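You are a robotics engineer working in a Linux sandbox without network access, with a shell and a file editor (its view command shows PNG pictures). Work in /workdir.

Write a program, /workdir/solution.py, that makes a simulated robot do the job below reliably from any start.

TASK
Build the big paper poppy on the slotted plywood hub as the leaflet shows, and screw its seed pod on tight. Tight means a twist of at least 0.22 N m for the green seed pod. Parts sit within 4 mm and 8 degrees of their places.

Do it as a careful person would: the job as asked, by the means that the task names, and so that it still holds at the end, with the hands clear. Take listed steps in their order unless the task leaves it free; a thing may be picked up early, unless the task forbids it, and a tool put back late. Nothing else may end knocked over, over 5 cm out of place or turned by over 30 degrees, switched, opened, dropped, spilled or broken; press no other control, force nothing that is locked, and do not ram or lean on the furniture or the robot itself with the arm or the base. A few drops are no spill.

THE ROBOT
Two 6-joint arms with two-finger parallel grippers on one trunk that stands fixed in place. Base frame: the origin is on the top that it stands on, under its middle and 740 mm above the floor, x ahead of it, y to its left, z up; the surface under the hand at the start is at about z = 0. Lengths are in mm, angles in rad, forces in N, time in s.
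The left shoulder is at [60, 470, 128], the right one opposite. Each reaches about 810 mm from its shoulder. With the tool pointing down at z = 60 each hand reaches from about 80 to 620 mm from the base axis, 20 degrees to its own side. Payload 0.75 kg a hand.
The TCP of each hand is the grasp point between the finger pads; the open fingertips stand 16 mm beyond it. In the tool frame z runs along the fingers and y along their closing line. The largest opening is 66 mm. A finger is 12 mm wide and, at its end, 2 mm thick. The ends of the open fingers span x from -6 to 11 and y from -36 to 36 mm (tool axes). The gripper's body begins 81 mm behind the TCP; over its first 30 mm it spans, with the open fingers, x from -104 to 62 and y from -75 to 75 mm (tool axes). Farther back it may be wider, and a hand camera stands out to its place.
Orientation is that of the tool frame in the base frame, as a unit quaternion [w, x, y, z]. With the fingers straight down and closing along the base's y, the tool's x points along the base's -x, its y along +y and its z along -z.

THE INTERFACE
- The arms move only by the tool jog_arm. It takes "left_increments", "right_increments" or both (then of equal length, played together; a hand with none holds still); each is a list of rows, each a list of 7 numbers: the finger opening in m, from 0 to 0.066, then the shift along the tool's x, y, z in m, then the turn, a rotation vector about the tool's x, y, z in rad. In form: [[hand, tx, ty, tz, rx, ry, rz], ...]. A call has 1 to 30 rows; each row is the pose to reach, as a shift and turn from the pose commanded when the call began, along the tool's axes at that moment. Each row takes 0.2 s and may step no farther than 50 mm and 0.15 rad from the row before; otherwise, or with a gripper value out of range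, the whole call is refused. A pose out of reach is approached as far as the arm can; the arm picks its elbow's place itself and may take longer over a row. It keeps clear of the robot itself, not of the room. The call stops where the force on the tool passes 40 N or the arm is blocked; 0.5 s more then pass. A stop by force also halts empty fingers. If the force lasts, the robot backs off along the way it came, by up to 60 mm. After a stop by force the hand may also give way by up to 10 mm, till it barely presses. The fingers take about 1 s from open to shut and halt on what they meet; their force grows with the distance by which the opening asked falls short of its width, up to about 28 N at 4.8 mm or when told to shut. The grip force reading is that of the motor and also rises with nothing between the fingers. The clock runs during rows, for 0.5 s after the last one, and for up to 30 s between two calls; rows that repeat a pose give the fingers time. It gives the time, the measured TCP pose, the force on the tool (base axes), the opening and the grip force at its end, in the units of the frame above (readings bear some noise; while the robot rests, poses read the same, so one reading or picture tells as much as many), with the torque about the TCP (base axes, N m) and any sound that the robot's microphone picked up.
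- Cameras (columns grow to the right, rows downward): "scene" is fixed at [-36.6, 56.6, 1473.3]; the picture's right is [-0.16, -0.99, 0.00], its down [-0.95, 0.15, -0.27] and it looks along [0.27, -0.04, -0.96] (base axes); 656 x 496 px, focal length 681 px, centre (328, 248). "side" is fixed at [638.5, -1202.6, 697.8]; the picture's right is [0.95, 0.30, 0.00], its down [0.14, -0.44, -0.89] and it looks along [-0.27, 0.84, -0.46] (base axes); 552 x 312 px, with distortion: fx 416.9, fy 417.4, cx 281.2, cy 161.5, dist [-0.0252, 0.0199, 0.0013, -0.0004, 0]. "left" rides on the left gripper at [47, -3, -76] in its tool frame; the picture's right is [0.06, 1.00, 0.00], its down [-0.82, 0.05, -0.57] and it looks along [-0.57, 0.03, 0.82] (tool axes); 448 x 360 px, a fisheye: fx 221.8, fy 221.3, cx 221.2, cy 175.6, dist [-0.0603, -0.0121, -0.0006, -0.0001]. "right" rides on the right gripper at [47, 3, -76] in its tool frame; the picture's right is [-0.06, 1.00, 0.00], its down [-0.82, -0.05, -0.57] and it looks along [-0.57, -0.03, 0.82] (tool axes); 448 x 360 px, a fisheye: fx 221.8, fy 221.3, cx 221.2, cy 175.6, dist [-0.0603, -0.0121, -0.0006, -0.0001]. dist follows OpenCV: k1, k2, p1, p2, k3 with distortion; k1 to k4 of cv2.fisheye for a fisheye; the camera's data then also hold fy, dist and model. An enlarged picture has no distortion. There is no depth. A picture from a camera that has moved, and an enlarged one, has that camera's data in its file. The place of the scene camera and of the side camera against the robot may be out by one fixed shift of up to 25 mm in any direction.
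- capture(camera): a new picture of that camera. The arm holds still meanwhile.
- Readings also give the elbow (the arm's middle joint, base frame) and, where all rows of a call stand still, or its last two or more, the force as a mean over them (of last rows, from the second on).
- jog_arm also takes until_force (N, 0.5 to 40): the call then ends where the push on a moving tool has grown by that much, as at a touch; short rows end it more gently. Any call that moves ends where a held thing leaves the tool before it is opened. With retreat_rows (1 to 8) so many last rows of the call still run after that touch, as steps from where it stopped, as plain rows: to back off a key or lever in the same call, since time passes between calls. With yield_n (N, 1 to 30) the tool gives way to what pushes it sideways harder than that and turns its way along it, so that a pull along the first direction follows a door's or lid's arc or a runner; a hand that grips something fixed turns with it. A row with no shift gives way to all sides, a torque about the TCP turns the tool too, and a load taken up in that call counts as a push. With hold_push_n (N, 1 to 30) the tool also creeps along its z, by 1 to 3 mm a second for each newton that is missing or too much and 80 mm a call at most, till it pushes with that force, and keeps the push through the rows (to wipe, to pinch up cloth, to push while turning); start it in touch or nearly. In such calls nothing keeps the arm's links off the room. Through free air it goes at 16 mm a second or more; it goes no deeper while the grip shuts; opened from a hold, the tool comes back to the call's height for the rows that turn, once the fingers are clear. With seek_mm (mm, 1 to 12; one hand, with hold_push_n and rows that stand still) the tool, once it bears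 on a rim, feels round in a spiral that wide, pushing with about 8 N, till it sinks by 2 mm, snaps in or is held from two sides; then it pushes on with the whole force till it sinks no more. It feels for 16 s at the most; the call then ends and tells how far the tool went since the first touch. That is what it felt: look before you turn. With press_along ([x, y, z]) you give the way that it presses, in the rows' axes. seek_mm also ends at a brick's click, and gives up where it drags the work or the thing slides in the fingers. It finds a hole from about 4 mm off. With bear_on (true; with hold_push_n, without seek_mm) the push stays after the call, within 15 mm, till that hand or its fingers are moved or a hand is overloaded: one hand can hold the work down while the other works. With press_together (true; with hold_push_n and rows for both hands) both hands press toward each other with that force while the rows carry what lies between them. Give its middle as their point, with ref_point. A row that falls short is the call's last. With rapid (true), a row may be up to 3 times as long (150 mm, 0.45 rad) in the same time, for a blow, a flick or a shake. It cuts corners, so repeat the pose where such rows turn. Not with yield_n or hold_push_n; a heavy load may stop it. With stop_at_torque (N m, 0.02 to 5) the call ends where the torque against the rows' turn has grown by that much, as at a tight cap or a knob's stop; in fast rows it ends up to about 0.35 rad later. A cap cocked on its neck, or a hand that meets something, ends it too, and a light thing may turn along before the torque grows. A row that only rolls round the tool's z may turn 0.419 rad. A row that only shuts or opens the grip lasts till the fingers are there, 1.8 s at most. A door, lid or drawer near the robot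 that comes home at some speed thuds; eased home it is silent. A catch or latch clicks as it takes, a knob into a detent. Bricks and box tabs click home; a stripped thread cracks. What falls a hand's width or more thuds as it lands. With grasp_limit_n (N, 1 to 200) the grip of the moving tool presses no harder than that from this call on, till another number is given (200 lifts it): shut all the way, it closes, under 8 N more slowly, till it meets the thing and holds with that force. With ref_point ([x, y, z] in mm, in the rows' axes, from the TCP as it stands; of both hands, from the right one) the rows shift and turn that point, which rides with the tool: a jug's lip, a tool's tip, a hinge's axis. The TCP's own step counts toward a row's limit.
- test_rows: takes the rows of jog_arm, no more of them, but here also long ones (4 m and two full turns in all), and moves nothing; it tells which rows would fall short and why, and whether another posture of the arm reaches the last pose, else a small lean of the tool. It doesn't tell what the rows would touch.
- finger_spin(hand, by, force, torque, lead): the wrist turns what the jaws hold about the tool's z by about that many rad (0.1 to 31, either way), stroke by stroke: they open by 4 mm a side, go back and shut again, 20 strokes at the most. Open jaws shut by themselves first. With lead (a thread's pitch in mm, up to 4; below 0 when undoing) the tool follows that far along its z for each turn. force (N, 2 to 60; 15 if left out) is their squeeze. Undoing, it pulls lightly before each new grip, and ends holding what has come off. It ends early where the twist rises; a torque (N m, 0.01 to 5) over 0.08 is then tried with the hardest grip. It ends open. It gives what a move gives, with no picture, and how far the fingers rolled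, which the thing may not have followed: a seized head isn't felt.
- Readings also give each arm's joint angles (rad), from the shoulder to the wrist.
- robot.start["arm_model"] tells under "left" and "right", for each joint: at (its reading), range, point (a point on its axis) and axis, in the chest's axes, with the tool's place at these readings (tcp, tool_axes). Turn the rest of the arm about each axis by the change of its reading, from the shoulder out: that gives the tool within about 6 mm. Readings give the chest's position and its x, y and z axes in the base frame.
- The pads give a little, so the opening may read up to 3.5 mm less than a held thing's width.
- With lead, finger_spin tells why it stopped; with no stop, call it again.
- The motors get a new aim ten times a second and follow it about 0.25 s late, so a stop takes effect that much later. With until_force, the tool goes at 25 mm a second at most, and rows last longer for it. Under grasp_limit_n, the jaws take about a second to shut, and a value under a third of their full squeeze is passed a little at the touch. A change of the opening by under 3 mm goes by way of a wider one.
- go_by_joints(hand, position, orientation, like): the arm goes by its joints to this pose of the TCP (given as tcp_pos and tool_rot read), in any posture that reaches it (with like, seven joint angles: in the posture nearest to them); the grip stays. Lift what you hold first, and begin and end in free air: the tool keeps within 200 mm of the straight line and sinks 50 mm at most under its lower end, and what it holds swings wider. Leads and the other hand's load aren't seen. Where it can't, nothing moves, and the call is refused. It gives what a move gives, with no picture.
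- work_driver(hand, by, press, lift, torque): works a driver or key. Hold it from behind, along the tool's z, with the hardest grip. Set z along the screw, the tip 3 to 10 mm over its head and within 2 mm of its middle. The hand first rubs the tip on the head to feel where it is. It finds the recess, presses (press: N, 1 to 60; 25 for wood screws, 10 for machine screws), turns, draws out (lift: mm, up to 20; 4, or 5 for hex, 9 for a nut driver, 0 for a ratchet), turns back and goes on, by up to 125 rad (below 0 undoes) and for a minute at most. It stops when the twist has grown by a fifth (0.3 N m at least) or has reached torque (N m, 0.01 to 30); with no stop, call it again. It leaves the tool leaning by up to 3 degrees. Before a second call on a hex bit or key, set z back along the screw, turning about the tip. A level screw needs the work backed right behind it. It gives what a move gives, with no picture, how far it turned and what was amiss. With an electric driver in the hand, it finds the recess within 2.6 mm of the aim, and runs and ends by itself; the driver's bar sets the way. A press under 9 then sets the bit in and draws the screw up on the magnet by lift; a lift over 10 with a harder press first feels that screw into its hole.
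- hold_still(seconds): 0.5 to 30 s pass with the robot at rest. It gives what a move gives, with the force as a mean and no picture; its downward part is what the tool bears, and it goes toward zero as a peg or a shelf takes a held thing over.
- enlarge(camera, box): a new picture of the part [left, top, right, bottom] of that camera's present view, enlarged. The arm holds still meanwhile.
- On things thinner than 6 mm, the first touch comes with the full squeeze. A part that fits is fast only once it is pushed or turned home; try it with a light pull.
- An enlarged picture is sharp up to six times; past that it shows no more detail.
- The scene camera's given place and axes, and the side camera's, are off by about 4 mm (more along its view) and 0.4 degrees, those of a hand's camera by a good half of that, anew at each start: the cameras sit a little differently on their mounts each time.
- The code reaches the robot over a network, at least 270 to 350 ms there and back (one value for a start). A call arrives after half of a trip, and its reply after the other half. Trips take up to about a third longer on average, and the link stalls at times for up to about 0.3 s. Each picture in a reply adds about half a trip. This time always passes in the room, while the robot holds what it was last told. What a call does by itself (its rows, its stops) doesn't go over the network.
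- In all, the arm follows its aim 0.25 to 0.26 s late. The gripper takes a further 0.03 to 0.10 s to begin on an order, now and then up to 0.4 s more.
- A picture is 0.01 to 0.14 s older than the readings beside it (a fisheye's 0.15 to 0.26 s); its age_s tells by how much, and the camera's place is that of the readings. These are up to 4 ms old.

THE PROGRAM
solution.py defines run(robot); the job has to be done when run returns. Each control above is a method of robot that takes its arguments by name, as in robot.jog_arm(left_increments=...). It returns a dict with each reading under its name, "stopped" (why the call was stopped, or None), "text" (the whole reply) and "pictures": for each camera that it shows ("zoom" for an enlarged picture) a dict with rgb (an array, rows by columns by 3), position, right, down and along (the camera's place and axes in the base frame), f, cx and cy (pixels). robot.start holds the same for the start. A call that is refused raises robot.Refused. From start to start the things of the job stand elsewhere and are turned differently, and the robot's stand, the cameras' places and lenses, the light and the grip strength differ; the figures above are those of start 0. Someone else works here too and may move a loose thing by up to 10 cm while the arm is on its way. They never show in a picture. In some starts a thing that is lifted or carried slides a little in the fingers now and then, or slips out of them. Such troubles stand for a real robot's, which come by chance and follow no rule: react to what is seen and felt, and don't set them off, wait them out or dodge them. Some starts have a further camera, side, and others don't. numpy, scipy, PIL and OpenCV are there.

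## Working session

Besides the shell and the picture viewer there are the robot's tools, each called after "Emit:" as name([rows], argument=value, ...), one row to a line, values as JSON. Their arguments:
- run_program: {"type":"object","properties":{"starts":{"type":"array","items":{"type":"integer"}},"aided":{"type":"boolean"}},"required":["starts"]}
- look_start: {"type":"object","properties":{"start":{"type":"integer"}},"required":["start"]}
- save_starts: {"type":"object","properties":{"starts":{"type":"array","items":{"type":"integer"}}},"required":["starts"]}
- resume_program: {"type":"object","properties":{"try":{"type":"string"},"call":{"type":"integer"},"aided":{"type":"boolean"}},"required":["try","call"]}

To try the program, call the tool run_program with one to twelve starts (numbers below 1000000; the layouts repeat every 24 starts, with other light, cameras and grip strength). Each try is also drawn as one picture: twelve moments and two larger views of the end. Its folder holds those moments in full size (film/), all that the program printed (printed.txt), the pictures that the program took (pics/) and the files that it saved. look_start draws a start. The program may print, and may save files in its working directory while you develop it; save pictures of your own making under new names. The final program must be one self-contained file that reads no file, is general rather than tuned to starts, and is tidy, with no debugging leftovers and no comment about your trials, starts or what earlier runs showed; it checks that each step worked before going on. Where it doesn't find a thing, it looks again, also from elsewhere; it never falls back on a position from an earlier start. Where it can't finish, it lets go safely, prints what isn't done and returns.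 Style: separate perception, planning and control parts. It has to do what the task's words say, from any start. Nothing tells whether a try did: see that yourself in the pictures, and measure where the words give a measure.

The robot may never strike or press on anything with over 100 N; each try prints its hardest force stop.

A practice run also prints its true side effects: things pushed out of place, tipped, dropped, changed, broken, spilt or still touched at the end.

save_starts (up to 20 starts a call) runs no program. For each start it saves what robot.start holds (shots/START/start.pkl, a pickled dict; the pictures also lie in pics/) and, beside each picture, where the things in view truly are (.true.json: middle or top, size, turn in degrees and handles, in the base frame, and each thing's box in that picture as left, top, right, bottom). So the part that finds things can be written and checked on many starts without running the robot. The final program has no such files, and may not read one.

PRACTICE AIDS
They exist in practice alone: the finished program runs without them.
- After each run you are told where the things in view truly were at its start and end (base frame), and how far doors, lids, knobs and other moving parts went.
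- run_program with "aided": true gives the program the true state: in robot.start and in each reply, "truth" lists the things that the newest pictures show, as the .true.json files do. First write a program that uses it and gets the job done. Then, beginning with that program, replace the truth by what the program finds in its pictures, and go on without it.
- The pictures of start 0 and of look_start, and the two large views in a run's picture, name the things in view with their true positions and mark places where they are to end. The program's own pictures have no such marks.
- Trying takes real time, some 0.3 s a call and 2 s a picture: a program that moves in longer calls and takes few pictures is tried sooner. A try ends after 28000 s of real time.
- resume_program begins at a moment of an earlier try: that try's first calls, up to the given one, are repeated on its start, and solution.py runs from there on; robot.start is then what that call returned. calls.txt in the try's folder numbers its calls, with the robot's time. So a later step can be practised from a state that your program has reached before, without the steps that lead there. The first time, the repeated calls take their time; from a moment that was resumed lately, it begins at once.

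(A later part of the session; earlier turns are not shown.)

```bash
cd /workdir && python3 -c "
import json,pickle
for i in range(24):
    d=json.load(open(f'shots/{i}/pics/000_scene.true.json'))
    s=pickle.load(open(f'shots/{i}/start.pkl','rb'))
    print('---',i,list(s['pictures']),s['left_tcp_pos'],s['right_tcp_pos'],s['arm_model']['left']['point'][0],s['arm_model']['right']['point'][0],s['chest position'])
    for t in d['things']:
        print('  ',t['name'][:16].ljust(16),[int(c) for c in t['centre']],int(t['yaw']),t['tilt'],t['foot_top_z'], t['size'] if i==1 else '')
" | head -250
```

```text
--- 0 ['scene', 'right', 'left', 'side'] [345.1, 70.1, 212.0] [317.3, -155.2, 213.8] [60.0, 470.0, -48.0] [60.0, -470.0, -48.0] [0.1, 0.0, 128.0]
   slotted plywood  [425, -102, 30] 90 0 [0.0, 60.0] 
   large red petal  [220, 317, 36] 104 5 [2.0, 70.0] 
   large red petal  [519, 356, 8] 90 22 [-40.0, 57.0] 
   large red petal  [255, 175, 36] 104 5 [2.0, 70.0] 
   large red petal  [439, 183, 22] -162 23 [-39.0, 84.0] 
   small orange pet [271, -9, 9] -7 41 [-57.0, 74.0] 
   small orange pet [478, -261, 9] -78 41 [-57.0, 74.0] 
   small orange pet [50, -302, 9] -123 41 [-57.0, 74.0] 
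   small orange pet [515, -406, 9] -104 41 [-57.0, 74.0] 
   black stamen rin [440, 27, 6] 145 0 [0.0, 12.0] 
   green seed pod   [180, -105, 15] -108 0 [0.0, 30.0] 
   large petal boar [334, 214, 14] -76 0 [0.0, 27.0] 
   small petal boar [354, -304, 14] -90 0 [0.0, 27.0] 
   leaflet          [682, 4, 133] -92 0 [0.0, 265.0] 
--- 1 ['scene', 'right', 'left', 'side'] [344.9, 73.6, 212.3] [316.1, -158.3, 270.8] [60.0, 470.0, -48.0] [60.0, -470.0, -48.0] [0.1, -0.1, 127.9]
   slotted plywood  [301, -71, 30] -94 0 [0.0, 60.0] [136.0, 136.0, 60.0]
   large red petal  [236, 356, 14] -69 17 [-30.0, 58.0] [117.0, 142.0, 57.0]
   large red petal  [470, 410, 8] 18 22 [-40.0, 57.0] [117.0, 142.0, 57.0]
   large red petal  [285, 194, 36] 90 5 [2.0, 70.0] [117.0, 142.0, 57.0]
   large red petal  [481, 105, 20] 151 28 [-47.0, 86.0] [117.0, 142.0, 57.0]
   small orange pet [229, -281, 15] -43 35 [-50.0, 79.0] [97.0, 104.0, 89.0]
   small orange pet [507, -54, 9] 113 41 [-57.0, 74.0] [97.0, 104.0, 89.0]
   small orange pet [285, -414, 53] -90 5 [4.0, 102.0] [97.0, 104.0, 89.0]
   small orange pet [460, -476, 9] 41 41 [-57.0, 74.0] [97.0, 104.0, 89.0]
   black stamen rin [101, -31, 6] 11 0 [0.0, 12.0] [58.0, 58.0, 12.0]
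   green seed pod   [140, -152, 15] -105 0 [0.0, 30.0] [34.0, 34.0, 30.0]
   large petal boar [371, 213, 14] -90 0 [0.0, 27.0] [196.0, 222.0, 27.0]
   small petal boar [354, -304, 14] -90 0 [0.0, 27.0] [178.0, 188.0, 27.0]
   leaflet          [702, -70, 133] -91 0 [0.0, 265.0] [420.0, 193.0, 265.0]
--- 2 ['scene', 'right', 'left', 'side'] [360.4, 210.6, 213.8] [338.0, -96.3, 212.4] [60.0, 470.0, -48.0] [60.0, -470.0, -48.0] [0.1, 0.1, 128.1]
   slotted plywood  [360, 73, 30] -99 0 [0.0, 60.0] 
   large red petal  [269, 499, 8] 179 22 [-40.0, 57.0] 
   large red petal  [434, 496, 8] -96 22 [-40.0, 57.0] 
   large red petal  [285, 294, 36] 90 5 [2.0, 70.0] 
   large red petal  [457, 294, 36] 90 5 [2.0, 70.0] 
   small orange pet [123, 89, 9] -140 41 [-57.0, 74.0] 
   small orange pet [458, -148, 26] -173 47 [-41.0, 94.0] 
   small orange pet [339, -445, 9] -121 41 [-57.0, 74.0] 
   small orange pet [156, -270, 9] -126 41 [-57.0, 74.0] 
   black stamen rin [149, 320, 6] -33 0 [0.0, 12.0] 
   green seed pod   [502, -4, 15] -96 0 [0.0, 30.0] 
   large petal boar [371, 313, 14] -90 0 [0.0, 27.0] 
   small petal boar [407, -211, 14] -84 0 [0.0, 27.0] 
   leaflet          [683, 13, 133] -82 0 [0.0, 265.0] 
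--- 3 ['scene', 'right', 'left', 'side'] [347.1, 62.4, 211.5] [394.3, -470.3, 204.0] [60.0, 470.0, -48.0] [60.0, -470.0, -48.0] [-0.1, 0.1, 127.9]
   slotted plywood  [475, -131, 30] -84 0 [0.0, 60.0] 
   large red petal  [187, 322, 8] 117 22 [-40.0, 57.0] 
   large red petal  [502, 375, 8] 128 22 [-40.0, 57.0] 
   large red petal  [318, 93, 36] 93 5 [2.0, 70.0] 
   large red petal  [490, 101, 36] 93 5 [2.0, 70.0] 
   small orange pet [109, -281, 9] 116 41 [-57.0, 74.0] 
   small orange pet [492, -309, 12] -69 46 [-69.0, 93.0] 
   small orange pet [212, -565, 9] 108 41 [-57.0, 74.0] 
   small orange pet [565, -495, 9] 116 41 [-57.0, 74.0] 
   black stamen rin [153, 101, 6] 172 0 [0.0, 12.0] 
   green seed pod   [342, -181, 15] 166 0 [0.0, 30.0] 
   small petal boar [381, -383, 14] -104 0 [0.0, 27.0] 
   large petal boar [403, 116, 14] -87 0 [0.0, 27.0] 
   leaflet          [696, -151, 133] -89 0 [0.0, 265.0] 
   notebook         [690, -720, 7] -82 0 [0.0, 13.0] 
--- 4 ['scene', 'right', 'left', 'side'] [335.2, 108.5, 211.9] [373.1, -185.9, 213.0] [60.0, 470.0, -48.0] [60.0, -470.0, -48.0] [0.0, 0.1, 127.9]
   slotted plywood  [347, 2, 30] -90 0 [0.0, 60.0] 
   large red petal  [285, 305, 20] 57 29 [-47.0, 87.0] 
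   large red petal  [586, 476, 8] 143 22 [-40.0, 57.0] 
   large red petal  [163, -14, 8] -36 22 [-40.0, 57.0] 
   large red petal  [493, 217, 18] -167 20 [-40.0, 76.0] 
   small orange pet [446, -159, 12] -52 46 [-69.0, 93.0] 
   small orange pet [474, -35, 9] -180 41 [-57.0, 74.0] 
   small orange pet [294, -371, 11] 30 45 [-69.0, 91.0] 
   small orange pet [466, -433, 9] 144 41 [-57.0, 74.0] 
   black stamen rin [511, 69, 6] -162 0 [0.0, 12.0] 
   green seed pod   [221, -214, 15] -157 0 [0.0, 30.0] 
   small petal boar [354, -254, 14] -90 0 [0.0, 27.0] 
   large petal boar [408, 253, 14] -88 0 [0.0, 27.0] 
   leaflet          [704, -14, 133] -93 0 [0.0, 265.0] 
--- 5 ['scene', 'right', 'left', 'side'] [335.6, 111.1, 236.5] [326.5, -131.9, 257.1] [60.0, 470.0, -48.0] [60.0, -470.0, -48.0] [-0.0, 0.2, 128.2]
   slotted plywood  [468, -26, 30] -11 0 [0.0, 60.0] 
   large red petal  [255, 377, 8] 108 22 [-40.0, 57.0] 
   large red petal  [455, 413, 8] 55 22 [-40.0, 57.0] 
   large red petal  [150, 183, 8] -139 22 [-40.0, 57.0] 
   large red petal  [457, 194, 36] 90 5 [2.0, 70.0] 
   small orange pet [96, -247, 9] -67 41 [-57.0, 74.0] 
   small orange pet [451, -210, 24] -109 26 [-39.0, 87.0] 
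   small orange pet [272, -473, 9] 45 41 [-57.0, 74.0] 
   small orange pet [413, -510, 9] -82 41 [-57.0, 74.0] 
   black stamen rin [178, 11, 6] 108 0 [0.0, 12.0] 
   green seed pod   [295, 7, 15] -52 0 [0.0, 30.0] 
   large petal boar [371, 213, 14] -90 0 [0.0, 27.0] 
   small petal boar [367, -299, 14] -90 0 [0.0, 27.0] 
   leaflet          [683, 39, 133] -91 0 [0.0, 265.0] 
--- 6 ['scene', 'right', 'left', 'side'] [330.7, 124.4, 236.0] [300.5, -185.8, 264.6] [60.0, 470.0, -48.0] [60.0, -470.0, -48.0] [-0.0, -0.0, 128.0]
   slotted plywood  [407, -68, 30] -77 0 [0.0, 60.0] 
   large red petal  [301, 495, 8] -46 22 [-40.0, 57.0] 
   large red petal  [570, 367, 8] -87 22 [-40.0, 57.0] 
   large red petal  [252, 237, 36] 92 5 [2.0, 70.0] 
   large red petal  [449, 156, 18] 89 28 [-49.0, 85.0] 
   small orange pet [287, -243, 53] -96 5 [4.0, 102.0] 
   small orange pet [124, -236, 9] -93 41 [-57.0, 74.0] 
   small orange pet [326, -399, 9] 177 41 [-57.0, 74.0] 
   small orange pet [490, -292, 9] -62 41 [-57.0, 74.0] 
   black stamen rin [165, 1, 6] -81 0 [0.0, 12.0] 
   green seed pod   [263, -101, 15] -55 0 [0.0, 30.0] 
   large petal boar [337, 258, 14] -88 0 [0.0, 27.0] 
   small petal boar [354, -268, 14] -96 0 [0.0, 27.0] 
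   leaflet          [646, 45, 133] -90 0 [0.0, 265.0] 
--- 7 ['scene', 'right', 'left', 'side'] [312.7, 165.1, 241.4] [334.7, -107.5, 212.6] [60.0, 470.0, -48.0] [60.0, -470.0, -48.0] [0.1, 0.0, 127.9]
   slotted plywood  [385, 59, 30] -174 0 [0.0, 60.0] 
   large red petal  [297, 477, 8] -12 22 [-40.0, 57.0] 
   large red petal  [588, 440, 8] -174 22 [-40.0, 57.0] 
   large red petal  [95, 219, 8] 167 22 [-40.0, 57.0] 
   large red petal  [466, 252, 36] 92 5 [2.0, 70.0] 
   small orange pet [123, -144, 9] -124 41 [-57.0, 74.0] 
   small orange pet [472, -165, 22] 136 28 [-40.0, 84.0] 
   small orange pet [270, -391, 9] -15 41 [-57.0, 74.0] 
   small orange pet [432, -416, 9] 130 41 [-57.0, 74.0] 
   black stamen rin [176, 12, 6] -5 0 [0.0, 12.0] 
   green seed pod   [516, -32, 15] -140 0 [0.0, 30.0] 
   small petal boar [354, -204, 14] -90 0 [0.0, 27.0] 
   large petal boar [379, 269, 14] -88 0 [0.0, 27.0] 
   leaflet          [686, 7, 133] -83 0 [0.0, 265.0] 
--- 8 ['scene', 'right', 'left', 'side'] [364.8, 203.2, 213.5] [341.8, -82.7, 212.1] [60.0, 470.0, -48.0] [60.0, -470.0, -48.0] [0.1, 0.0, 128.1]
   slotted plywood  [387, 98, 30] -97 0 [0.0, 60.0] 
   large red petal  [268, 530, 8] 11 22 [-40.0, 57.0] 
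   large red petal  [573, 410, 8] 22 22 [-40.0, 57.0] 
   large red petal  [0, 176, 8] 176 22 [-40.0, 57.0] 
   large red petal  [396, 277, 17] 171 21 [-42.0, 76.0] 
   small orange pet [97, -126, 9] 109 41 [-57.0, 74.0] 
   small orange pet [425, -68, 9] -86 41 [-57.0, 74.0] 
   small orange pet [279, -368, 9] 41 41 [-57.0, 74.0] 
   small orange pet [444, -333, 9] -34 41 [-57.0, 74.0] 
   black stamen rin [229, 129, 6] 44 0 [0.0, 12.0] 
   green seed pod   [193, -18, 15] 30 0 [0.0, 30.0] 
   large petal boar [321, 313, 14] -90 0 [0.0, 27.0] 
   small petal boar [233, -185, 14] -79 0 [0.0, 27.0] 
   leaflet          [636, 35, 133] -92 0 [0.0, 265.0] 
--- 9 ['scene', 'right', 'left', 'side'] [347.6, 62.4, 236.5] [307.1, -284.0, 277.3] [60.0, 470.0, -48.0] [60.0, -470.0, -48.0] [-0.1, -0.0, 127.9]
   slotted plywood  [379, -145, 30] 9 0 [0.0, 60.0] 
   large red petal  [120, 285, 8] -128 22 [-40.0, 57.0] 
   large red petal  [635, 228, 8] -41 22 [-40.0, 57.0] 
   large red petal  [238, 70, 12] 84 27 [-55.0, 78.0] 
   large red petal  [450, 73, 36] 88 5 [2.0, 70.0] 
   small orange pet [74, -240, 9] 81 41 [-57.0, 74.0] 
   small orange pet [436, -351, 53] -88 5 [4.0, 102.0] 
   small orange pet [325, -616, 9] -93 41 [-57.0, 74.0] 
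   small orange pet [522, -523, 9] -79 41 [-57.0, 74.0] 
   black stamen rin [221, -176, 6] 111 0 [0.0, 12.0] 
   green seed pod   [120, -1, 15] 79 0 [0.0, 30.0] 
   large petal boar [365, 96, 14] -92 0 [0.0, 27.0] 
   small petal boar [368, -372, 14] -88 0 [0.0, 27.0] 
   leaflet          [712, -230, 133] -88 0 [0.0, 265.0] 
--- 10 ['scene', 'right', 'left', 'side'] [322.3, 144.0, 213.4] [339.4, -91.8, 212.4] [60.0, 470.0, -48.0] [60.0, -470.0, -48.0] [0.1, -0.1, 127.9]
   slotted plywood  [370, 5, 30] 92 0 [0.0, 60.0] 
   large red petal  [274, 444, 10] -16 24 [-51.0, 70.0] 
   large red petal  [544, 539, 8] 36 22 [-40.0, 57.0] 
   large red petal  [281, 197, 23] 102 7 [-13.0, 58.0] 
   large red petal  [451, 287, 17] -144 20 [-40.0, 75.0] 
   small orange pet [171, -120, 9] -36 41 [-57.0, 74.0] 
   small orange pet [465, -164, 17] -177 38 [-60.0, 94.0] 
   small orange pet [218, -341, 9] 102 41 [-57.0, 74.0] 
   small orange pet [390, -406, 9] -103 41 [-57.0, 74.0] 
   black stamen rin [76, 182, 6] 25 0 [0.0, 12.0] 
   green seed pod   [496, 60, 15] 73 0 [0.0, 30.0] 
   small petal boar [354, -204, 14] -90 0 [0.0, 27.0] 
   large petal boar [359, 306, 14] -87 0 [0.0, 27.0] 
   leaflet          [671, 129, 133] -96 0 [0.0, 265.0] 
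--- 11 ['scene', 'right', 'left', 'side'] [317.4, 273.2, 292.7] [341.4, -84.4, 212.5] [60.0, 470.0, -48.0] [60.0, -470.0, -48.0] [-0.0, 0.1, 127.9]
   slotted plywood  [474, 87, 30] -78 0 [0.0, 60.0] 
   large red petal  [191, 617, 8] 83 22 [-40.0, 57.0] 
   large red petal  [525, 617, 8] 92 22 [-40.0, 57.0] 
   large red petal  [203, 296, 36] 104 5 [2.0, 70.0] 
   large red petal  [477, 304, 8] -3 22 [-40.0, 57.0] 
   small orange pet [266, -65, 19] -5 39 [-60.0, 97.0] 
   small orange pet [423, -86, 53] -90 5 [4.0, 102.0] 
   small orange pet [269, -270, 9] -95 41 [-57.0, 74.0] 
   small orange pet [431, -326, 9] -26 41 [-57.0, 74.0] 
   black stamen rin [215, 120, 6] -124 0 [0.0, 12.0] 
   green seed pod   [106, -27, 15] 116 0 [0.0, 30.0] 
   small petal boar [354, -104, 14] -90 0 [0.0, 27.0] 
   large petal boar [282, 335, 14] -76 0 [0.0, 27.0] 
   leaflet          [709, 170, 133] -89 0 [0.0, 265.0] 
--- 12 ['scene', 'right', 'left', 'side'] [346.5, 301.2, 297.8] [284.8, -31.5, 212.0] [60.0, 470.0, -48.0] [60.0, -470.0, -48.0] [-0.1, 0.1, 128.0]
   slotted plywood  [361, 194, 30] -8 0 [0.0, 60.0] 
   large red petal  [224, 593, 8] 175 22 [-40.0, 57.0] 
   large red petal  [431, 527, 10] -9 25 [-53.0, 74.0] 
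   large red petal  [252, 377, 36] 91 5 [2.0, 70.0] 
   large red petal  [424, 381, 36] 91 5 [2.0, 70.0] 
   small orange pet [136, 152, 9] 80 41 [-57.0, 74.0] 
   small orange pet [541, -219, 9] 50 41 [-57.0, 74.0] 
   small orange pet [218, -273, 9] 23 41 [-57.0, 74.0] 
   small orange pet [180, -25, 9] 160 41 [-57.0, 74.0] 
   black stamen rin [227, 248, 6] 84 0 [0.0, 12.0] 
   green seed pod   [199, -170, 15] -73 0 [0.0, 30.0] 
   small petal boar [354, -104, 14] -90 0 [0.0, 27.0] 
   large petal boar [338, 398, 14] -89 0 [0.0, 27.0] 
   leaflet          [666, 190, 133] -90 0 [0.0, 265.0] 
--- 13 ['scene', 'right', 'left', 'side'] [342.7, 82.9, 212.1] [307.6, -172.2, 242.7] [60.0, 470.0, -48.0] [60.0, -470.0, -48.0] [0.1, 0.0, 127.9]
   slotted plywood  [415, -7, 30] -12 0 [0.0, 60.0] 
   large red petal  [261, 505, 8] 85 22 [-40.0, 57.0] 
   large red petal  [478, 470, 8] -28 22 [-40.0, 57.0] 
   large red petal  [235, 244, 36] 90 5 [2.0, 70.0] 
   large red petal  [422, 227, 18] -167 20 [-40.0, 76.0] 
   small orange pet [10, -247, 9] 145 41 [-57.0, 74.0] 
   small orange pet [492, -245, 9] 47 41 [-57.0, 74.0] 
   small orange pet [121, -10, 9] 171 41 [-57.0, 74.0] 
   small orange pet [323, -522, 9] -63 41 [-57.0, 74.0] 
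   black stamen rin [275, 106, 6] 57 0 [0.0, 12.0] 
   green seed pod   [179, -123, 15] 13 0 [0.0, 30.0] 
   small petal boar [304, -254, 14] -90 0 [0.0, 27.0] 
   large petal boar [321, 263, 14] -90 0 [0.0, 27.0] 
   leaflet          [647, 51, 133] -89 0 [0.0, 265.0] 
--- 14 ['scene', 'right', 'left', 'side'] [318.1, 154.7, 237.4] [327.7, -128.5, 212.7] [60.0, 470.0, -48.0] [60.0, -470.0, -48.0] [0.1, 0.0, 127.9]
   slotted plywood  [300, -50, 30] -90 0 [0.0, 60.0] 
   large red petal  [250, 394, 8] 84 22 [-40.0, 57.0] 
   large red petal  [408, 357, 8] -1 22 [-40.0, 57.0] 
   large red petal  [217, 214, 36] 79 5 [2.0, 70.0] 
   large red petal  [385, 180, 36] 79 5 [2.0, 70.0] 
   small orange pet [69, -198, 9] 24 41 [-57.0, 74.0] 
   small orange pet [481, -63, 9] 61 41 [-57.0, 74.0] 
   small orange pet [213, -400, 12] -30 46 [-69.0, 93.0] 
   small orange pet [464, -338, 9] -23 41 [-57.0, 74.0] 
   black stamen rin [177, -37, 6] -10 0 [0.0, 12.0] 
   green seed pod   [410, 33, 15] 74 0 [0.0, 30.0] 
   large petal boar [305, 215, 14] -101 0 [0.0, 27.0] 
   small petal boar [304, -304, 14] -90 0 [0.0, 27.0] 
   leaflet          [663, -78, 133] -89 0 [0.0, 265.0] 
--- 15 ['scene', 'right', 'left', 'side'] [297.8, 191.8, 285.1] [275.2, -84.9, 274.0] [60.0, 470.0, -48.0] [60.0, -470.0, -48.0] [-0.1, -0.0, 128.1]
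   slotted plywood  [336, 39, 30] -179 0 [0.0, 60.0] 
   large red petal  [255, 519, 8] -164 22 [-40.0, 57.0] 
   large red petal  [474, 549, 8] 179 22 [-40.0, 57.0] 
   large red petal  [182, 257, 16] -79 27 [-51.0, 84.0] 
   large red petal  [401, 232, 36] 80 5 [2.0, 70.0] 
   small orange pet [305, -142, 53] -89 5 [4.0, 102.0] 
   small orange pet [520, 40, 9] -43 41 [-57.0, 74.0] 
   small orange pet [164, -319, 9] 156 41 [-57.0, 74.0] 
   small orange pet [540, -328, 9] 108 41 [-57.0, 74.0] 
   black stamen rin [174, -1, 6] -169 0 [0.0, 12.0] 
   green seed pod   [525, -114, 15] -153 0 [0.0, 30.0] 
   large petal boar [319, 265, 14] -100 0 [0.0, 27.0] 
   small petal boar [375, -159, 14] -89 0 [0.0, 27.0] 
--- 16 ['scene', 'right', 'left', 'side'] [341.6, 388.0, 253.1] [287.0, -0.2, 211.4] [60.0, 470.0, -48.0] [60.0, -470.0, -48.0] [0.1, 0.2, 128.1]
   slotted plywood  [141, 108, 30] 1 0 [0.0, 60.0] 
   large red petal  [204, 603, 8] 80 22 [-40.0, 57.0] 
   large red petal  [407, 490, 36] 90 5 [2.0, 70.0] 
   large red petal  [46, 305, 8] -122 22 [-40.0, 57.0] 
   large red petal  [434, 301, 21] 159 23 [-40.0, 82.0] 
   small orange pet [117, -158, 9] -167 41 [-57.0, 74.0] 
   small orange pet [473, 85, 9] 94 41 [-57.0, 74.0] 
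   small orange pet [170, -327, 9] 12 41 [-57.0, 74.0] 
   small orange pet [483, -290, 9] -5 41 [-57.0, 74.0] 
```

```bash
cd /workdir && cat > solution.py <<'EOF'
import numpy as np
from PIL import Image
def run(robot):
    s=robot.start
    def z(cam,box,name):
        r=robot.enlarge(camera=cam,box=box)
        p=r['pictures']['zoom']
        print(name,{k:(v if k!='rgb' else v.shape) for k,v in p.items()}, r.get('clock'))
        Image.fromarray(p['rgb']).save(name+'.png')
    z('scene',[185,15,405,170],'leaf')
    z('scene',[190,40,300,115],'leaf1')
    z('scene',[295,30,405,110],'leaf2')
    z('scene',[195,95,305,170],'leaf3')
    z('scene',[295,90,405,165],'leaf4')
    z('scene',[320,170,420,250],'hub')
    z('scene',[300,250,400,330],'pet')
    z('scene',[205,260,305,340],'pet2')
    z('side',[230,150,350,240],'side1')
    z('side',[250,110,370,190],'side2')
    z('right',[190,90,320,210],'r1')
    z('right',[260,0,390,120],'r2')
    z('left',[130,90,350,200],'l1')
    z('left',[60,200,310,355],'l2')
    print([k for k in dir(robot) if not k.startswith('_')])
EOF
```

```text
(no output)
```

Emit:
run_program(starts=[0], aided=true)

```text
start 0: the program ran to its end; ended at 9 s after 14 calls; force stops 0; side effects: none; picture: runs/003_start0/film.png
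truly, at the start (base frame, mm): slotted plywood hub middle [425.0, -102.0, 30.0], turned 90.0 degrees; large red petal middle [220.0, 317.0, 36.0], turned 104.0 degrees; large red petal middle [519.0, 356.0, 8.0], turned 90.0 degrees; large red petal middle [255.0, 175.0, 36.0], turned 104.0 degrees; large red petal middle [439.0, 183.0, 22.0], turned -162.0 degrees; small orange petal middle [271.0, -9.0, 9.0], turned -7.0 degrees; small orange petal middle [478.0, -261.0, 9.0], turned -78.0 degrees; small orange petal middle [50.0, -302.0, 9.0], turned -123.0 degrees; small orange petal middle [515.0, -406.0, 9.0], turned -104.0 degrees; black stamen ring middle [440.0, 27.0, 6.0], turned 145.0 degrees; green seed pod middle [180.0, -105.0, 15.0], turned -108.0 degrees; large petal board middle [334.0, 214.0, 14.0], turned -76.0 degrees; small petal board middle [354.0, -304.0, 14.0], turned -90.0 degrees; leaflet middle [682.0, 4.0, 133.0], turned -92.0 degrees
truly, at the end (base frame, mm): slotted plywood hub middle [425.0, -102.0, 30.0], turned 90.0 degrees; large red petal middle [220.0, 317.0, 36.0], turned 104.0 degrees; large red petal middle [519.0, 356.0, 8.0], turned 90.0 degrees; large red petal middle [255.0, 175.0, 36.0], turned 104.0 degrees; large red petal middle [439.0, 183.0, 22.0], turned -162.0 degrees; small orange petal middle [271.0, -9.0, 9.0], turned -7.0 degrees; small orange petal middle [478.0, -261.0, 9.0], turned -78.0 degrees; small orange petal middle [50.0, -302.0, 9.0], turned -123.0 degrees; small orange petal middle [515.0, -406.0, 9.0], turned -104.0 degrees; black stamen ring middle [440.0, 27.0, 6.0], turned 145.0 degrees; green seed pod middle [180.0, -105.0, 15.0], turned -108.0 degrees; large petal board middle [334.0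, 214.0, 14.0], turned -76.0 degrees; small petal board middle [354.0, -304.0, 14.0], turned -90.0 degrees; leaflet middle [682.0, 4.0, 133.0], turned -92.0 degrees
6, -0.0422, -0.9631]), 'f': 4063.5, 'cx': 196.8, 'cy': 966.6, 'age_s': 0.035, 'rgb': (496, 656, 3)} None
hub {'position': array([ -36.6,   56.6, 1473.3]), 'right': array([-0.1569, -0.9876,  0.    ]), 'down': array([-0.9512,  0.1511, -0.269 ]), 'along': array([ 0.2656, -0.0422, -0.9631]), 'f': 4224.5, 'cx': 67.6, 'cy': 483.6, 'age_s': 0.021, 'rgb': (496, 656, 3)} None
pet {'position': array([ -36.6,   56.6, 1473.3]), 'right': array([-0.1569, -0.9876,  0.    ]), 'down': array([-0.9512,  0.1511, -0.269 ]), 'along': array([ 0.2656, -0.0422, -0.9631]), 'f': 4224.5, 'cx': 191.6, 'cy': -12.4, 'age_s': 0.04, 'rgb': (496, 656, 3)} None
pet2 {'position': array([ -36.6,   56.6, 1473.3]), 'right': array([-0.1569, -0.9876,  0.    ]), 'down': array([-0.9512,  0.1511, -0.269 ]), 'along': array([ 0.2656, -0.0422, -0.9631]), 'f': 4224.5, 'cx': 780.6, 'cy': -74.4, 'age_s': 0.047, 'rgb': (496, 656, 3)} None
side1 {'position': array([  638.5, -1202.6,   697.8]), 'right': array([0.9535, 0.3013, 0.    ]), 'down': array([ 0.1401, -0.4433, -0.8854]), 'along': array([-0.2668,  0.8442, -0.4649]), 'f': 1457.4, 'cx': 245.1, 'cy': 40.3, 'age_s': 0.04, 'rgb': (315, 552, 3)} None
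side2 {'position': array([  638.5, -1202.6,   697.8]), 'right': array([0.9535, 0.3013, 0.    ]), 'down': array([ 0.1401, -0.4433, -0.8854]), 'along': array([-0.2668,  0.8442, -0.4649]), 'f': 1637.0, 'cx': 162.5, 'cy': 202.5, 'age_s': 0.042, 'rgb': (315, 552, 3)} None
r1 {'position': array([ 270.6, -152.4,  290. ]), 'right': array([ 0.055 ,  0.9983, -0.0166]), 'down': array([ 0.8246, -0.036 ,  0.5646]), 'along': array([ 0.563 , -0.0448, -0.8252]), 'f': 666.3, 'cx': 100.6, 'cy': 317.7, 'age_s': 0.23, 'rgb': (448, 448, 3)} None
r2 {'position': array([ 270.6, -152.4,  290. ]), 'right': array([ 0.055 ,  0.9983, -0.0166]), 'down': array([ 0.8246, -0.036 ,  0.5645]), 'along': array([ 0.563 , -0.0448, -0.8252]), 'f': 228.3, 'cx': -41.6, 'cy': 489.3, 'age_s': 0.232, 'rgb': (448, 448, 3)} None
l1 {'position': array([299.5,  65.7, 287.1]), 'right': array([-0.0519,  0.9985,  0.0189]), 'down': array([0.825 , 0.0323, 0.5641]), 'along': array([ 0.5627,  0.0449, -0.8254]), 'f': 370.7, 'cx': 175.6, 'cy': 290.5, 'age_s': 0.224, 'rgb': (448, 448, 3)} None
l2 {'position': array([299.5,  65.7, 287.1]), 'right': array([-0.0519,  0.9985,  0.0189]), 'down': array([0.825 , 0.0323, 0.5641]), 'along': array([ 0.5627,  0.0449, -0.8254]), 'f': 160.5, 'cx': 344.1, 'cy': 103.6, 'age_s': 0.237, 'rgb': (448, 448, 3)} None
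['Refused', 'start']
```

```bash
cd /workdir && ls -R runs | head -70; cat runs/003_start0/calls.txt; cd runs/003_start0; python3 -c "
from PIL import Image
def m(names,out,cols):
    ims=[Image.open(n+'.png') for n in names]
    w=max(i.size[0] for i in ims);h=max(i.size[1] for i in ims)
    W=Image.new('RGB',(w*cols,h*((len(ims)+cols-1)//cols)))
    for j,i in enumerate(ims): W.paste(i,((j%cols)*w,(j//cols)*h))
    W.save('/workdir/v/'+out+'.png')
m(['leaf1','leaf2','leaf3','leaf4'],'a',2)
m(['hub','pet','pet2','side1','side2','r1'],'b',3)
m(['r2','l1','l2'],'c',3)
"
```

```text
runs:
003_start0

runs/003_start0:
calls.txt
film
film.png
hub.png
l1.png
l2.png
leaf.png
leaf1.png
leaf2.png
leaf3.png
leaf4.png
pet.png
pet2.png
pics
printed.txt
r1.png
r2.png
side1.png
side2.png
solution.py

runs/003_start0/film:
00_0s.png
01_0s.png
02_0s.png
03_5s.png
04_5s.png
05_5s.png
06_5s.png
07_5s.png
08_5s.png
09_9s.png
10_9s.png
11_9s.png

runs/003_start0/pics:
000_left.json
000_left.png
000_right.json
000_right.png
000_scene.json
000_scene.png
000_side.json
000_side.png
001_zoom.json
001_zoom.png
002_zoom.json
002_zoom.png
003_zoom.json
003_zoom.png
004_zoom.json
004_zoom.png
005_zoom.json
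005_zoom.png
006_zoom.json
006_zoom.png
007_zoom.json
007_zoom.png
008_zoom.json
008_zoom.png
009_zoom.json
009_zoom.png
011_zoom.json
011_zoom.png
012_zoom.json
012_zoom.png
1 0.2 s enlarge
2 0.9 s enlarge
3 1.5 s enlarge
4 2.2 s enlarge
5 2.8 s enlarge
6 3.5 s enlarge
7 4.1 s enlarge
8 4.8 s enlarge
9 5.5 s enlarge
10 6.1 s enlarge
11 6.7 s enlarge
12 7.3 s enlarge
13 7.9 s enlarge
14 8.5 s enlarge
```

View /workdir/v/a.png

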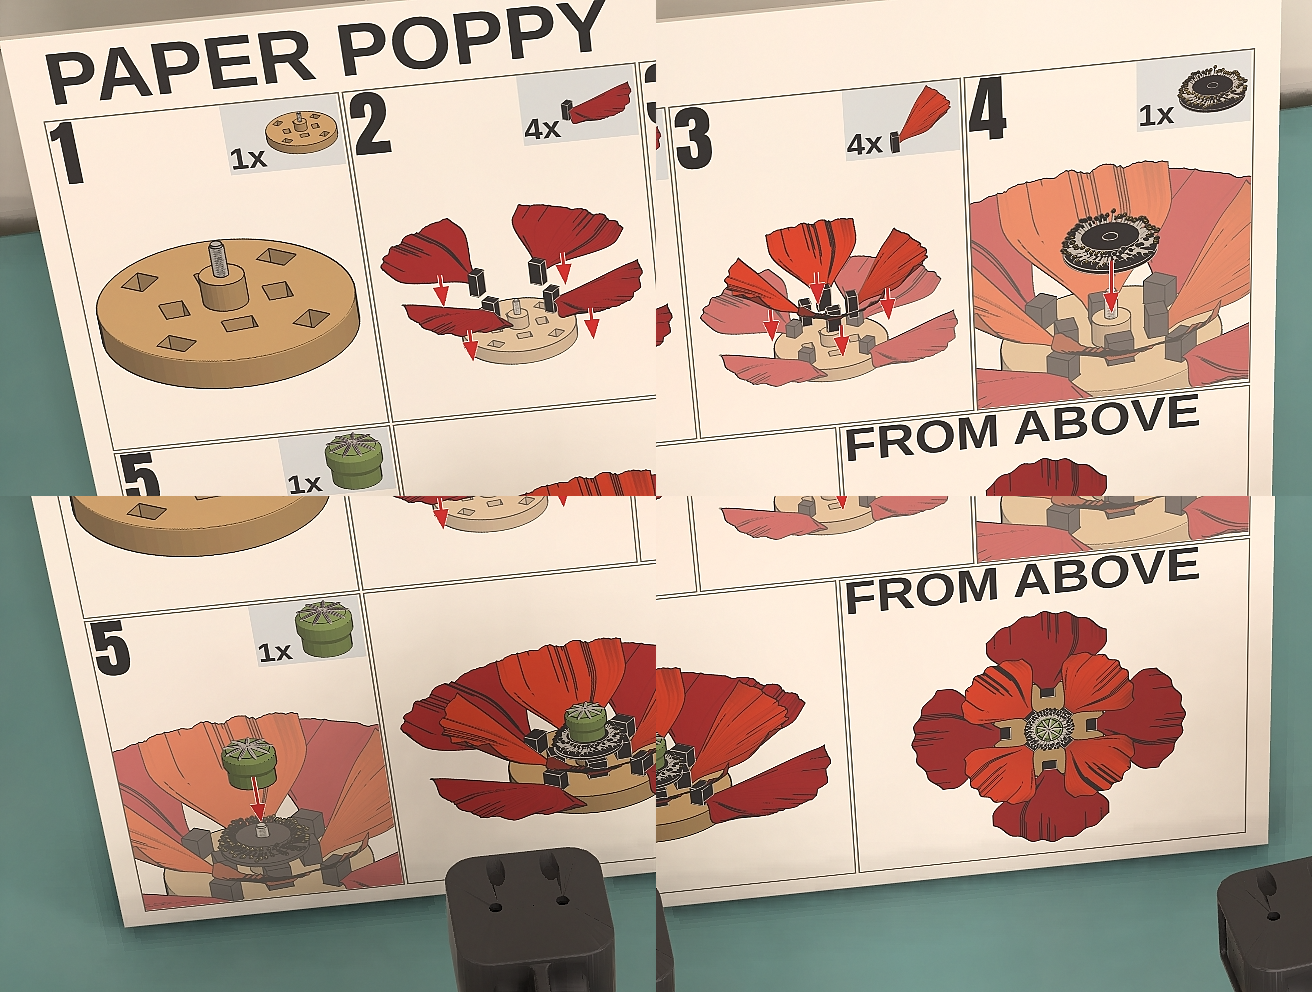

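View /workdir/v/b.png

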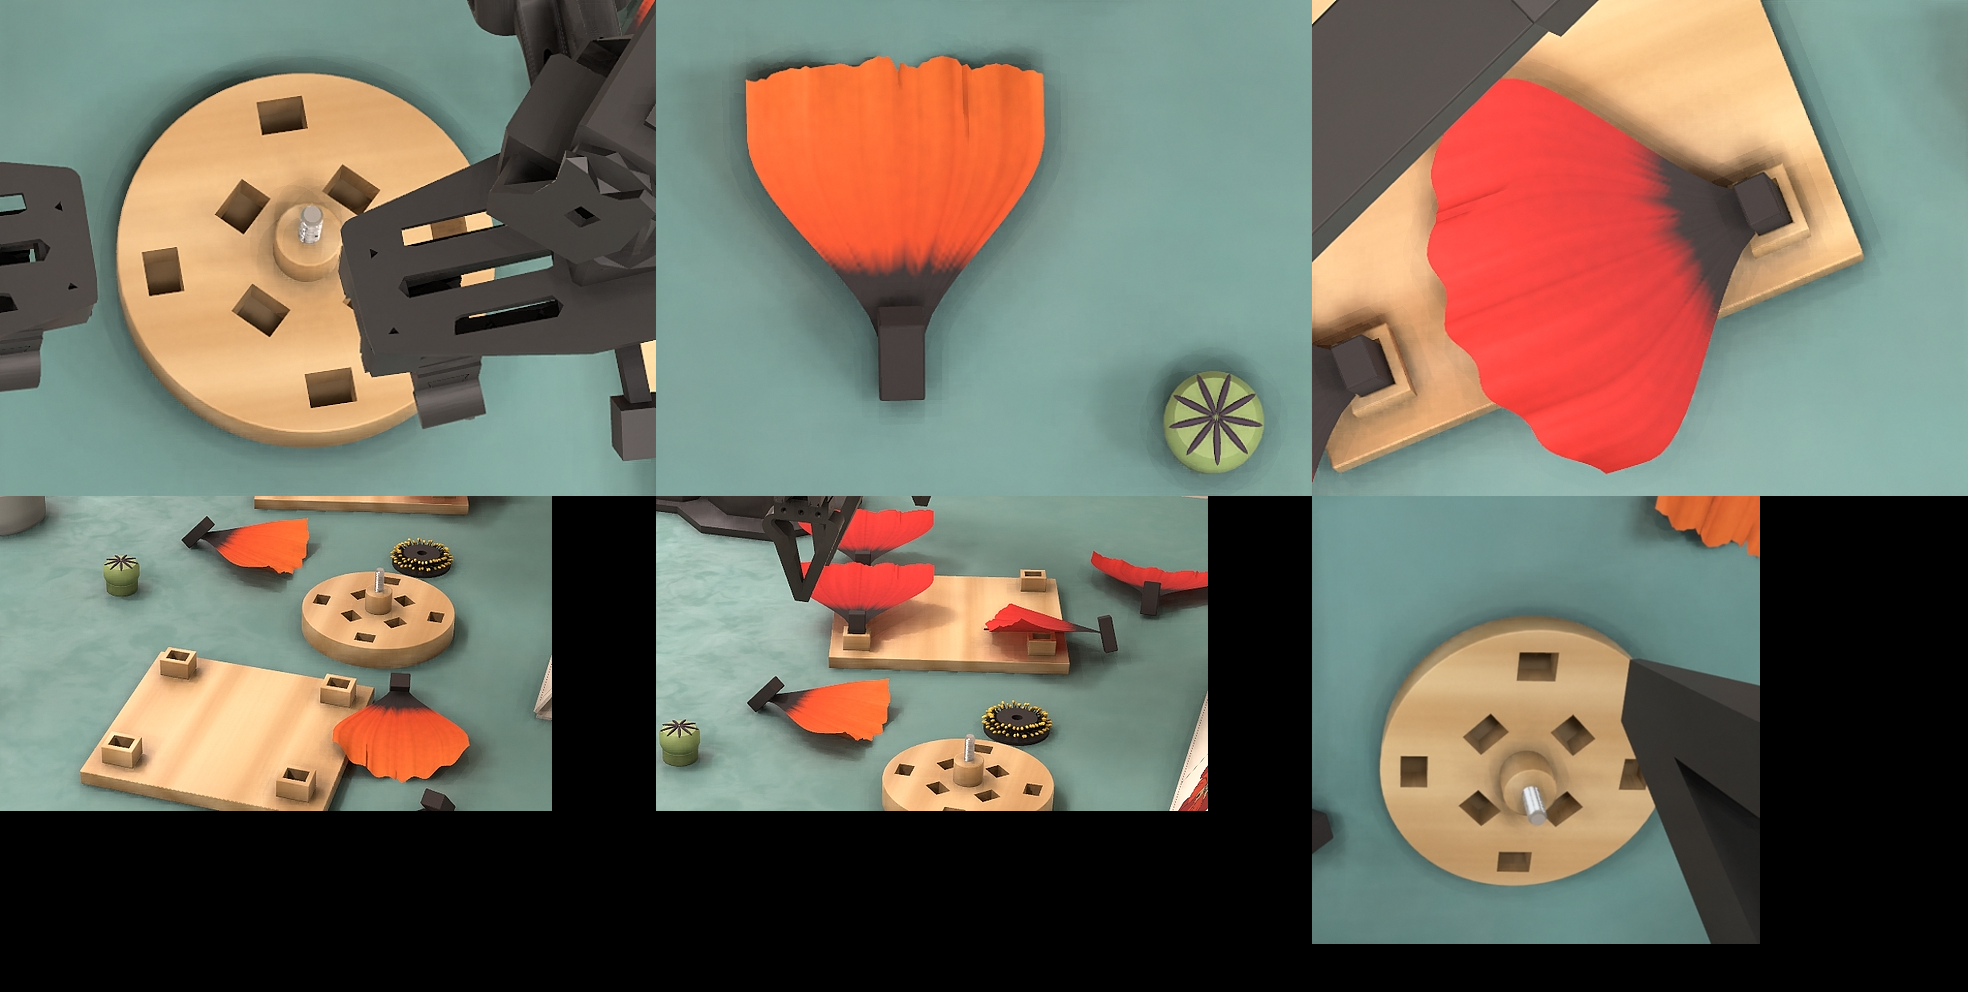

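View /workdir/v/c.png

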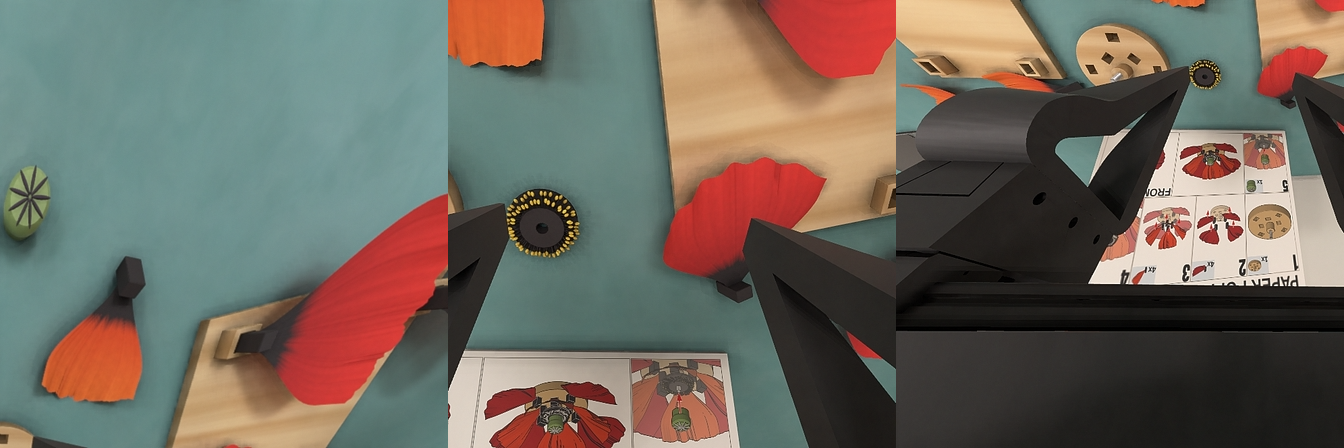

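View /workdir/runs/003_start0/film.png

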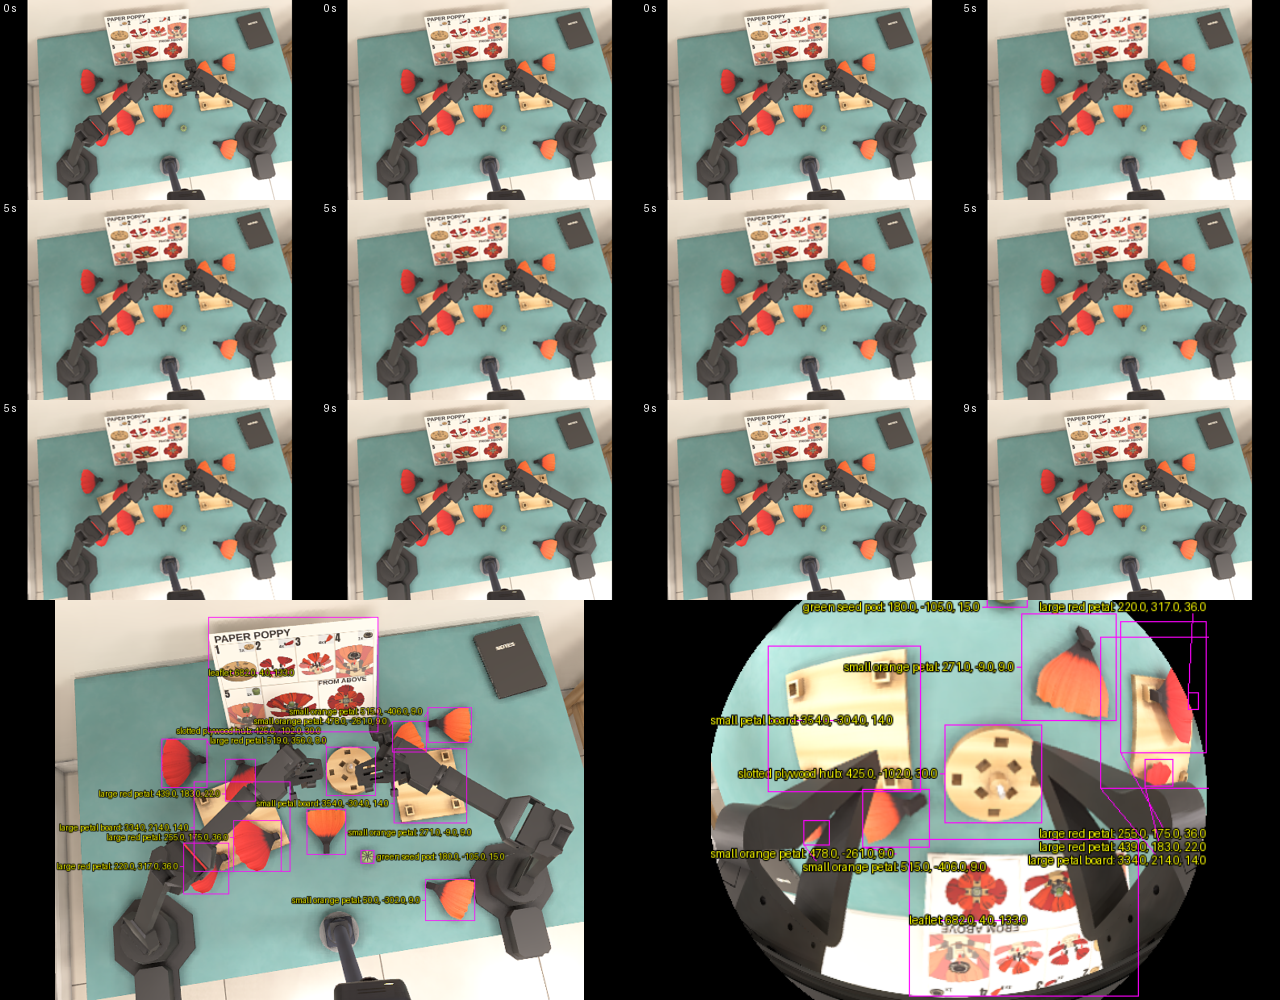

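```bash
mkdir -p /workdir/dev && cd /workdir/dev && cat > x_base.py <<'EOF'
import numpy as np, cv2, pickle, time
from PIL import Image
from scipy.spatial.transform import Rotation as Rot
np.set_printoptions(precision=2,suppress=True,linewidth=170)
def quatR(q): return Rot.from_quat([q[1],q[2],q[3],q[0]]).as_matrix()
def Rquat(R):
    q=Rot.from_matrix(R).as_quat(); return [float(q[3]),float(q[0]),float(q[1]),float(q[2])]
def rv(v): return Rot.from_rotvec(v).as_matrix()
def logR(R): return Rot.from_matrix(R).as_rotvec()
def T(R=np.eye(3),p=(0,0,0)):
    M=np.eye(4);M[:3,:3]=R;M[:3,3]=p;return M
def Rz(a): return rv([0,0,a])
def Ry(a): return rv([0,a,0])
def Rx(a): return rv([a,0,0])
DOWN=np.diag([-1.,1,-1])
class A:
    def __init__(s,robot,side):
        s.r=robot;s.side=side;s.last=robot.start;s.cmd=s.pose();s.open=s.last[side+'_opening']/1000
    def pose(s): return T(quatR(s.last[s.side+'_tool_rot']),s.last[s.side+'_tcp_pos'])
    def q(s): return np.array(s.last[s.side+'_joint angles'])
    def rows(s,G,n=None,step=35,astep=0.12):
        D=np.linalg.inv(s.cmd)@G; w=logR(D[:3,:3]); t=D[:3,3]
        n=n or max(1,int(np.ceil(max(np.linalg.norm(t)/step,np.linalg.norm(w)/astep))))
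        return [[s.open,*(t*k/n/1000),*(w*k/n)] for k in range(1,n+1)]
    def go(s,G,n=None,open=None,hold=0,step=35,**kw):
        if open is not None: s.open=open
        rows=s.rows(G,n,step); rows+= [rows[-1]]*hold
        s.last=s.r.jog_arm(**{s.side+'_increments':[[float(x) for x in r] for r in rows]},**kw)
        s.cmd=G.copy(); return s.last
    def err(s):
        P=s.pose(); return np.r_[P[:3,3]-s.cmd[:3,3], np.degrees(logR(P[:3,:3]@s.cmd[:3,:3].T))]
    def F(s): return np.array(s.last[s.side+'_ft_force'])
LOG=[]
def keep(name,r,**kw):
    LOG.append((name,r,kw)); pickle.dump(LOG,open('log.pkl','wb'))
def zoom(robot,cam,box,name,**kw):
    r=robot.enlarge(camera=cam,box=[float(b) for b in box]); keep(name,r,**kw)
    Image.fromarray(r['pictures']['zoom']['rgb']).save(name+'.png'); return r['pictures']['zoom']
def cap(robot,cam,name,**kw):
    r=robot.capture(camera=cam); keep(name,r,**kw)
    Image.fromarray(r['pictures'][cam]['rgb']).save(name+'.png'); return r['pictures'][cam]
def proj(p,X):
    d=np.asarray(X,float)-p['position']; x,y,z=d@p['right'],d@p['down'],d@p['along']
    if p.get('model')=='fisheye':
        r=np.hypot(x,y);th=np.arctan2(r,z);k=p['dist'];td=th*(1+k[0]*th**2+k[1]*th**4+k[2]*th**6+k[3]*th**8)
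        return np.stack([p['cx']+p['f']*td*x/r,p['cy']+p['fy']*td*y/r],-1)
    return np.stack([p['cx']+p['f']*x/z,p['cy']+p['f']*y/z],-1)
EOF
cat > e1.py <<'EOF'
def run(robot):
    keep('start',robot.start)
    L=A(robot,'left');R=A(robot,'right')
    t=time.time()
    r=L.go(T(DOWN,[250,620,300]));print(r['text']);print([k for k in r],list(r['pictures']) if 'pictures' in r else None,time.time()-t)
    print(L.err())
    r=R.go(T(DOWN,[250,-620,300]));print(R.err())
    t=time.time();r=robot.capture(camera='scene');print(r['text'],[k for k in r],time.time()-t)
    sc=cap(robot,'scene','sc')
    for i,th in enumerate(robot.start['truth']['things'] if isinstance(robot.start['truth'],dict) else robot.start['truth']):
        if i<11:
            u=proj(sc,th['centre']); zoom(robot,'scene',[u[0]-54,u[1]-41,u[0]+54,u[1]+41],f's{i}')
    # right hand above the hub
    for k,(p,yaw) in enumerate([([425,-102,150],0),([425,-102,100],0),([400,-150,100],0),([400,-150,100],1.2),([400,-150,100],-1.2)]):
        r=R.go(T(Rz(yaw)@DOWN,p),hold=2);print(p,yaw,R.err(),R.F(),R.q(),r['clock'])
        cap(robot,'right',f'h{k}',rd=r,cmd=R.cmd)
        zoom(robot,'right',[90,40,350,300],f'hz{k}',rd=r,cmd=R.cmd)
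    R.go(T(DOWN,[400,-150,100]),hold=2)
    for ax in range(3):
        for d in [1]*8+[-1]*12+[1]*4:
            G=R.cmd.copy();G[ax,3]+=d;r=R.go(G);print(ax,G[:3,3],R.pose()[:3,3],R.err()[3:],R.F(),r['clock'])
EOF
cat x_base.py e1.py > ../solution.py
```

```text
(no output)
```

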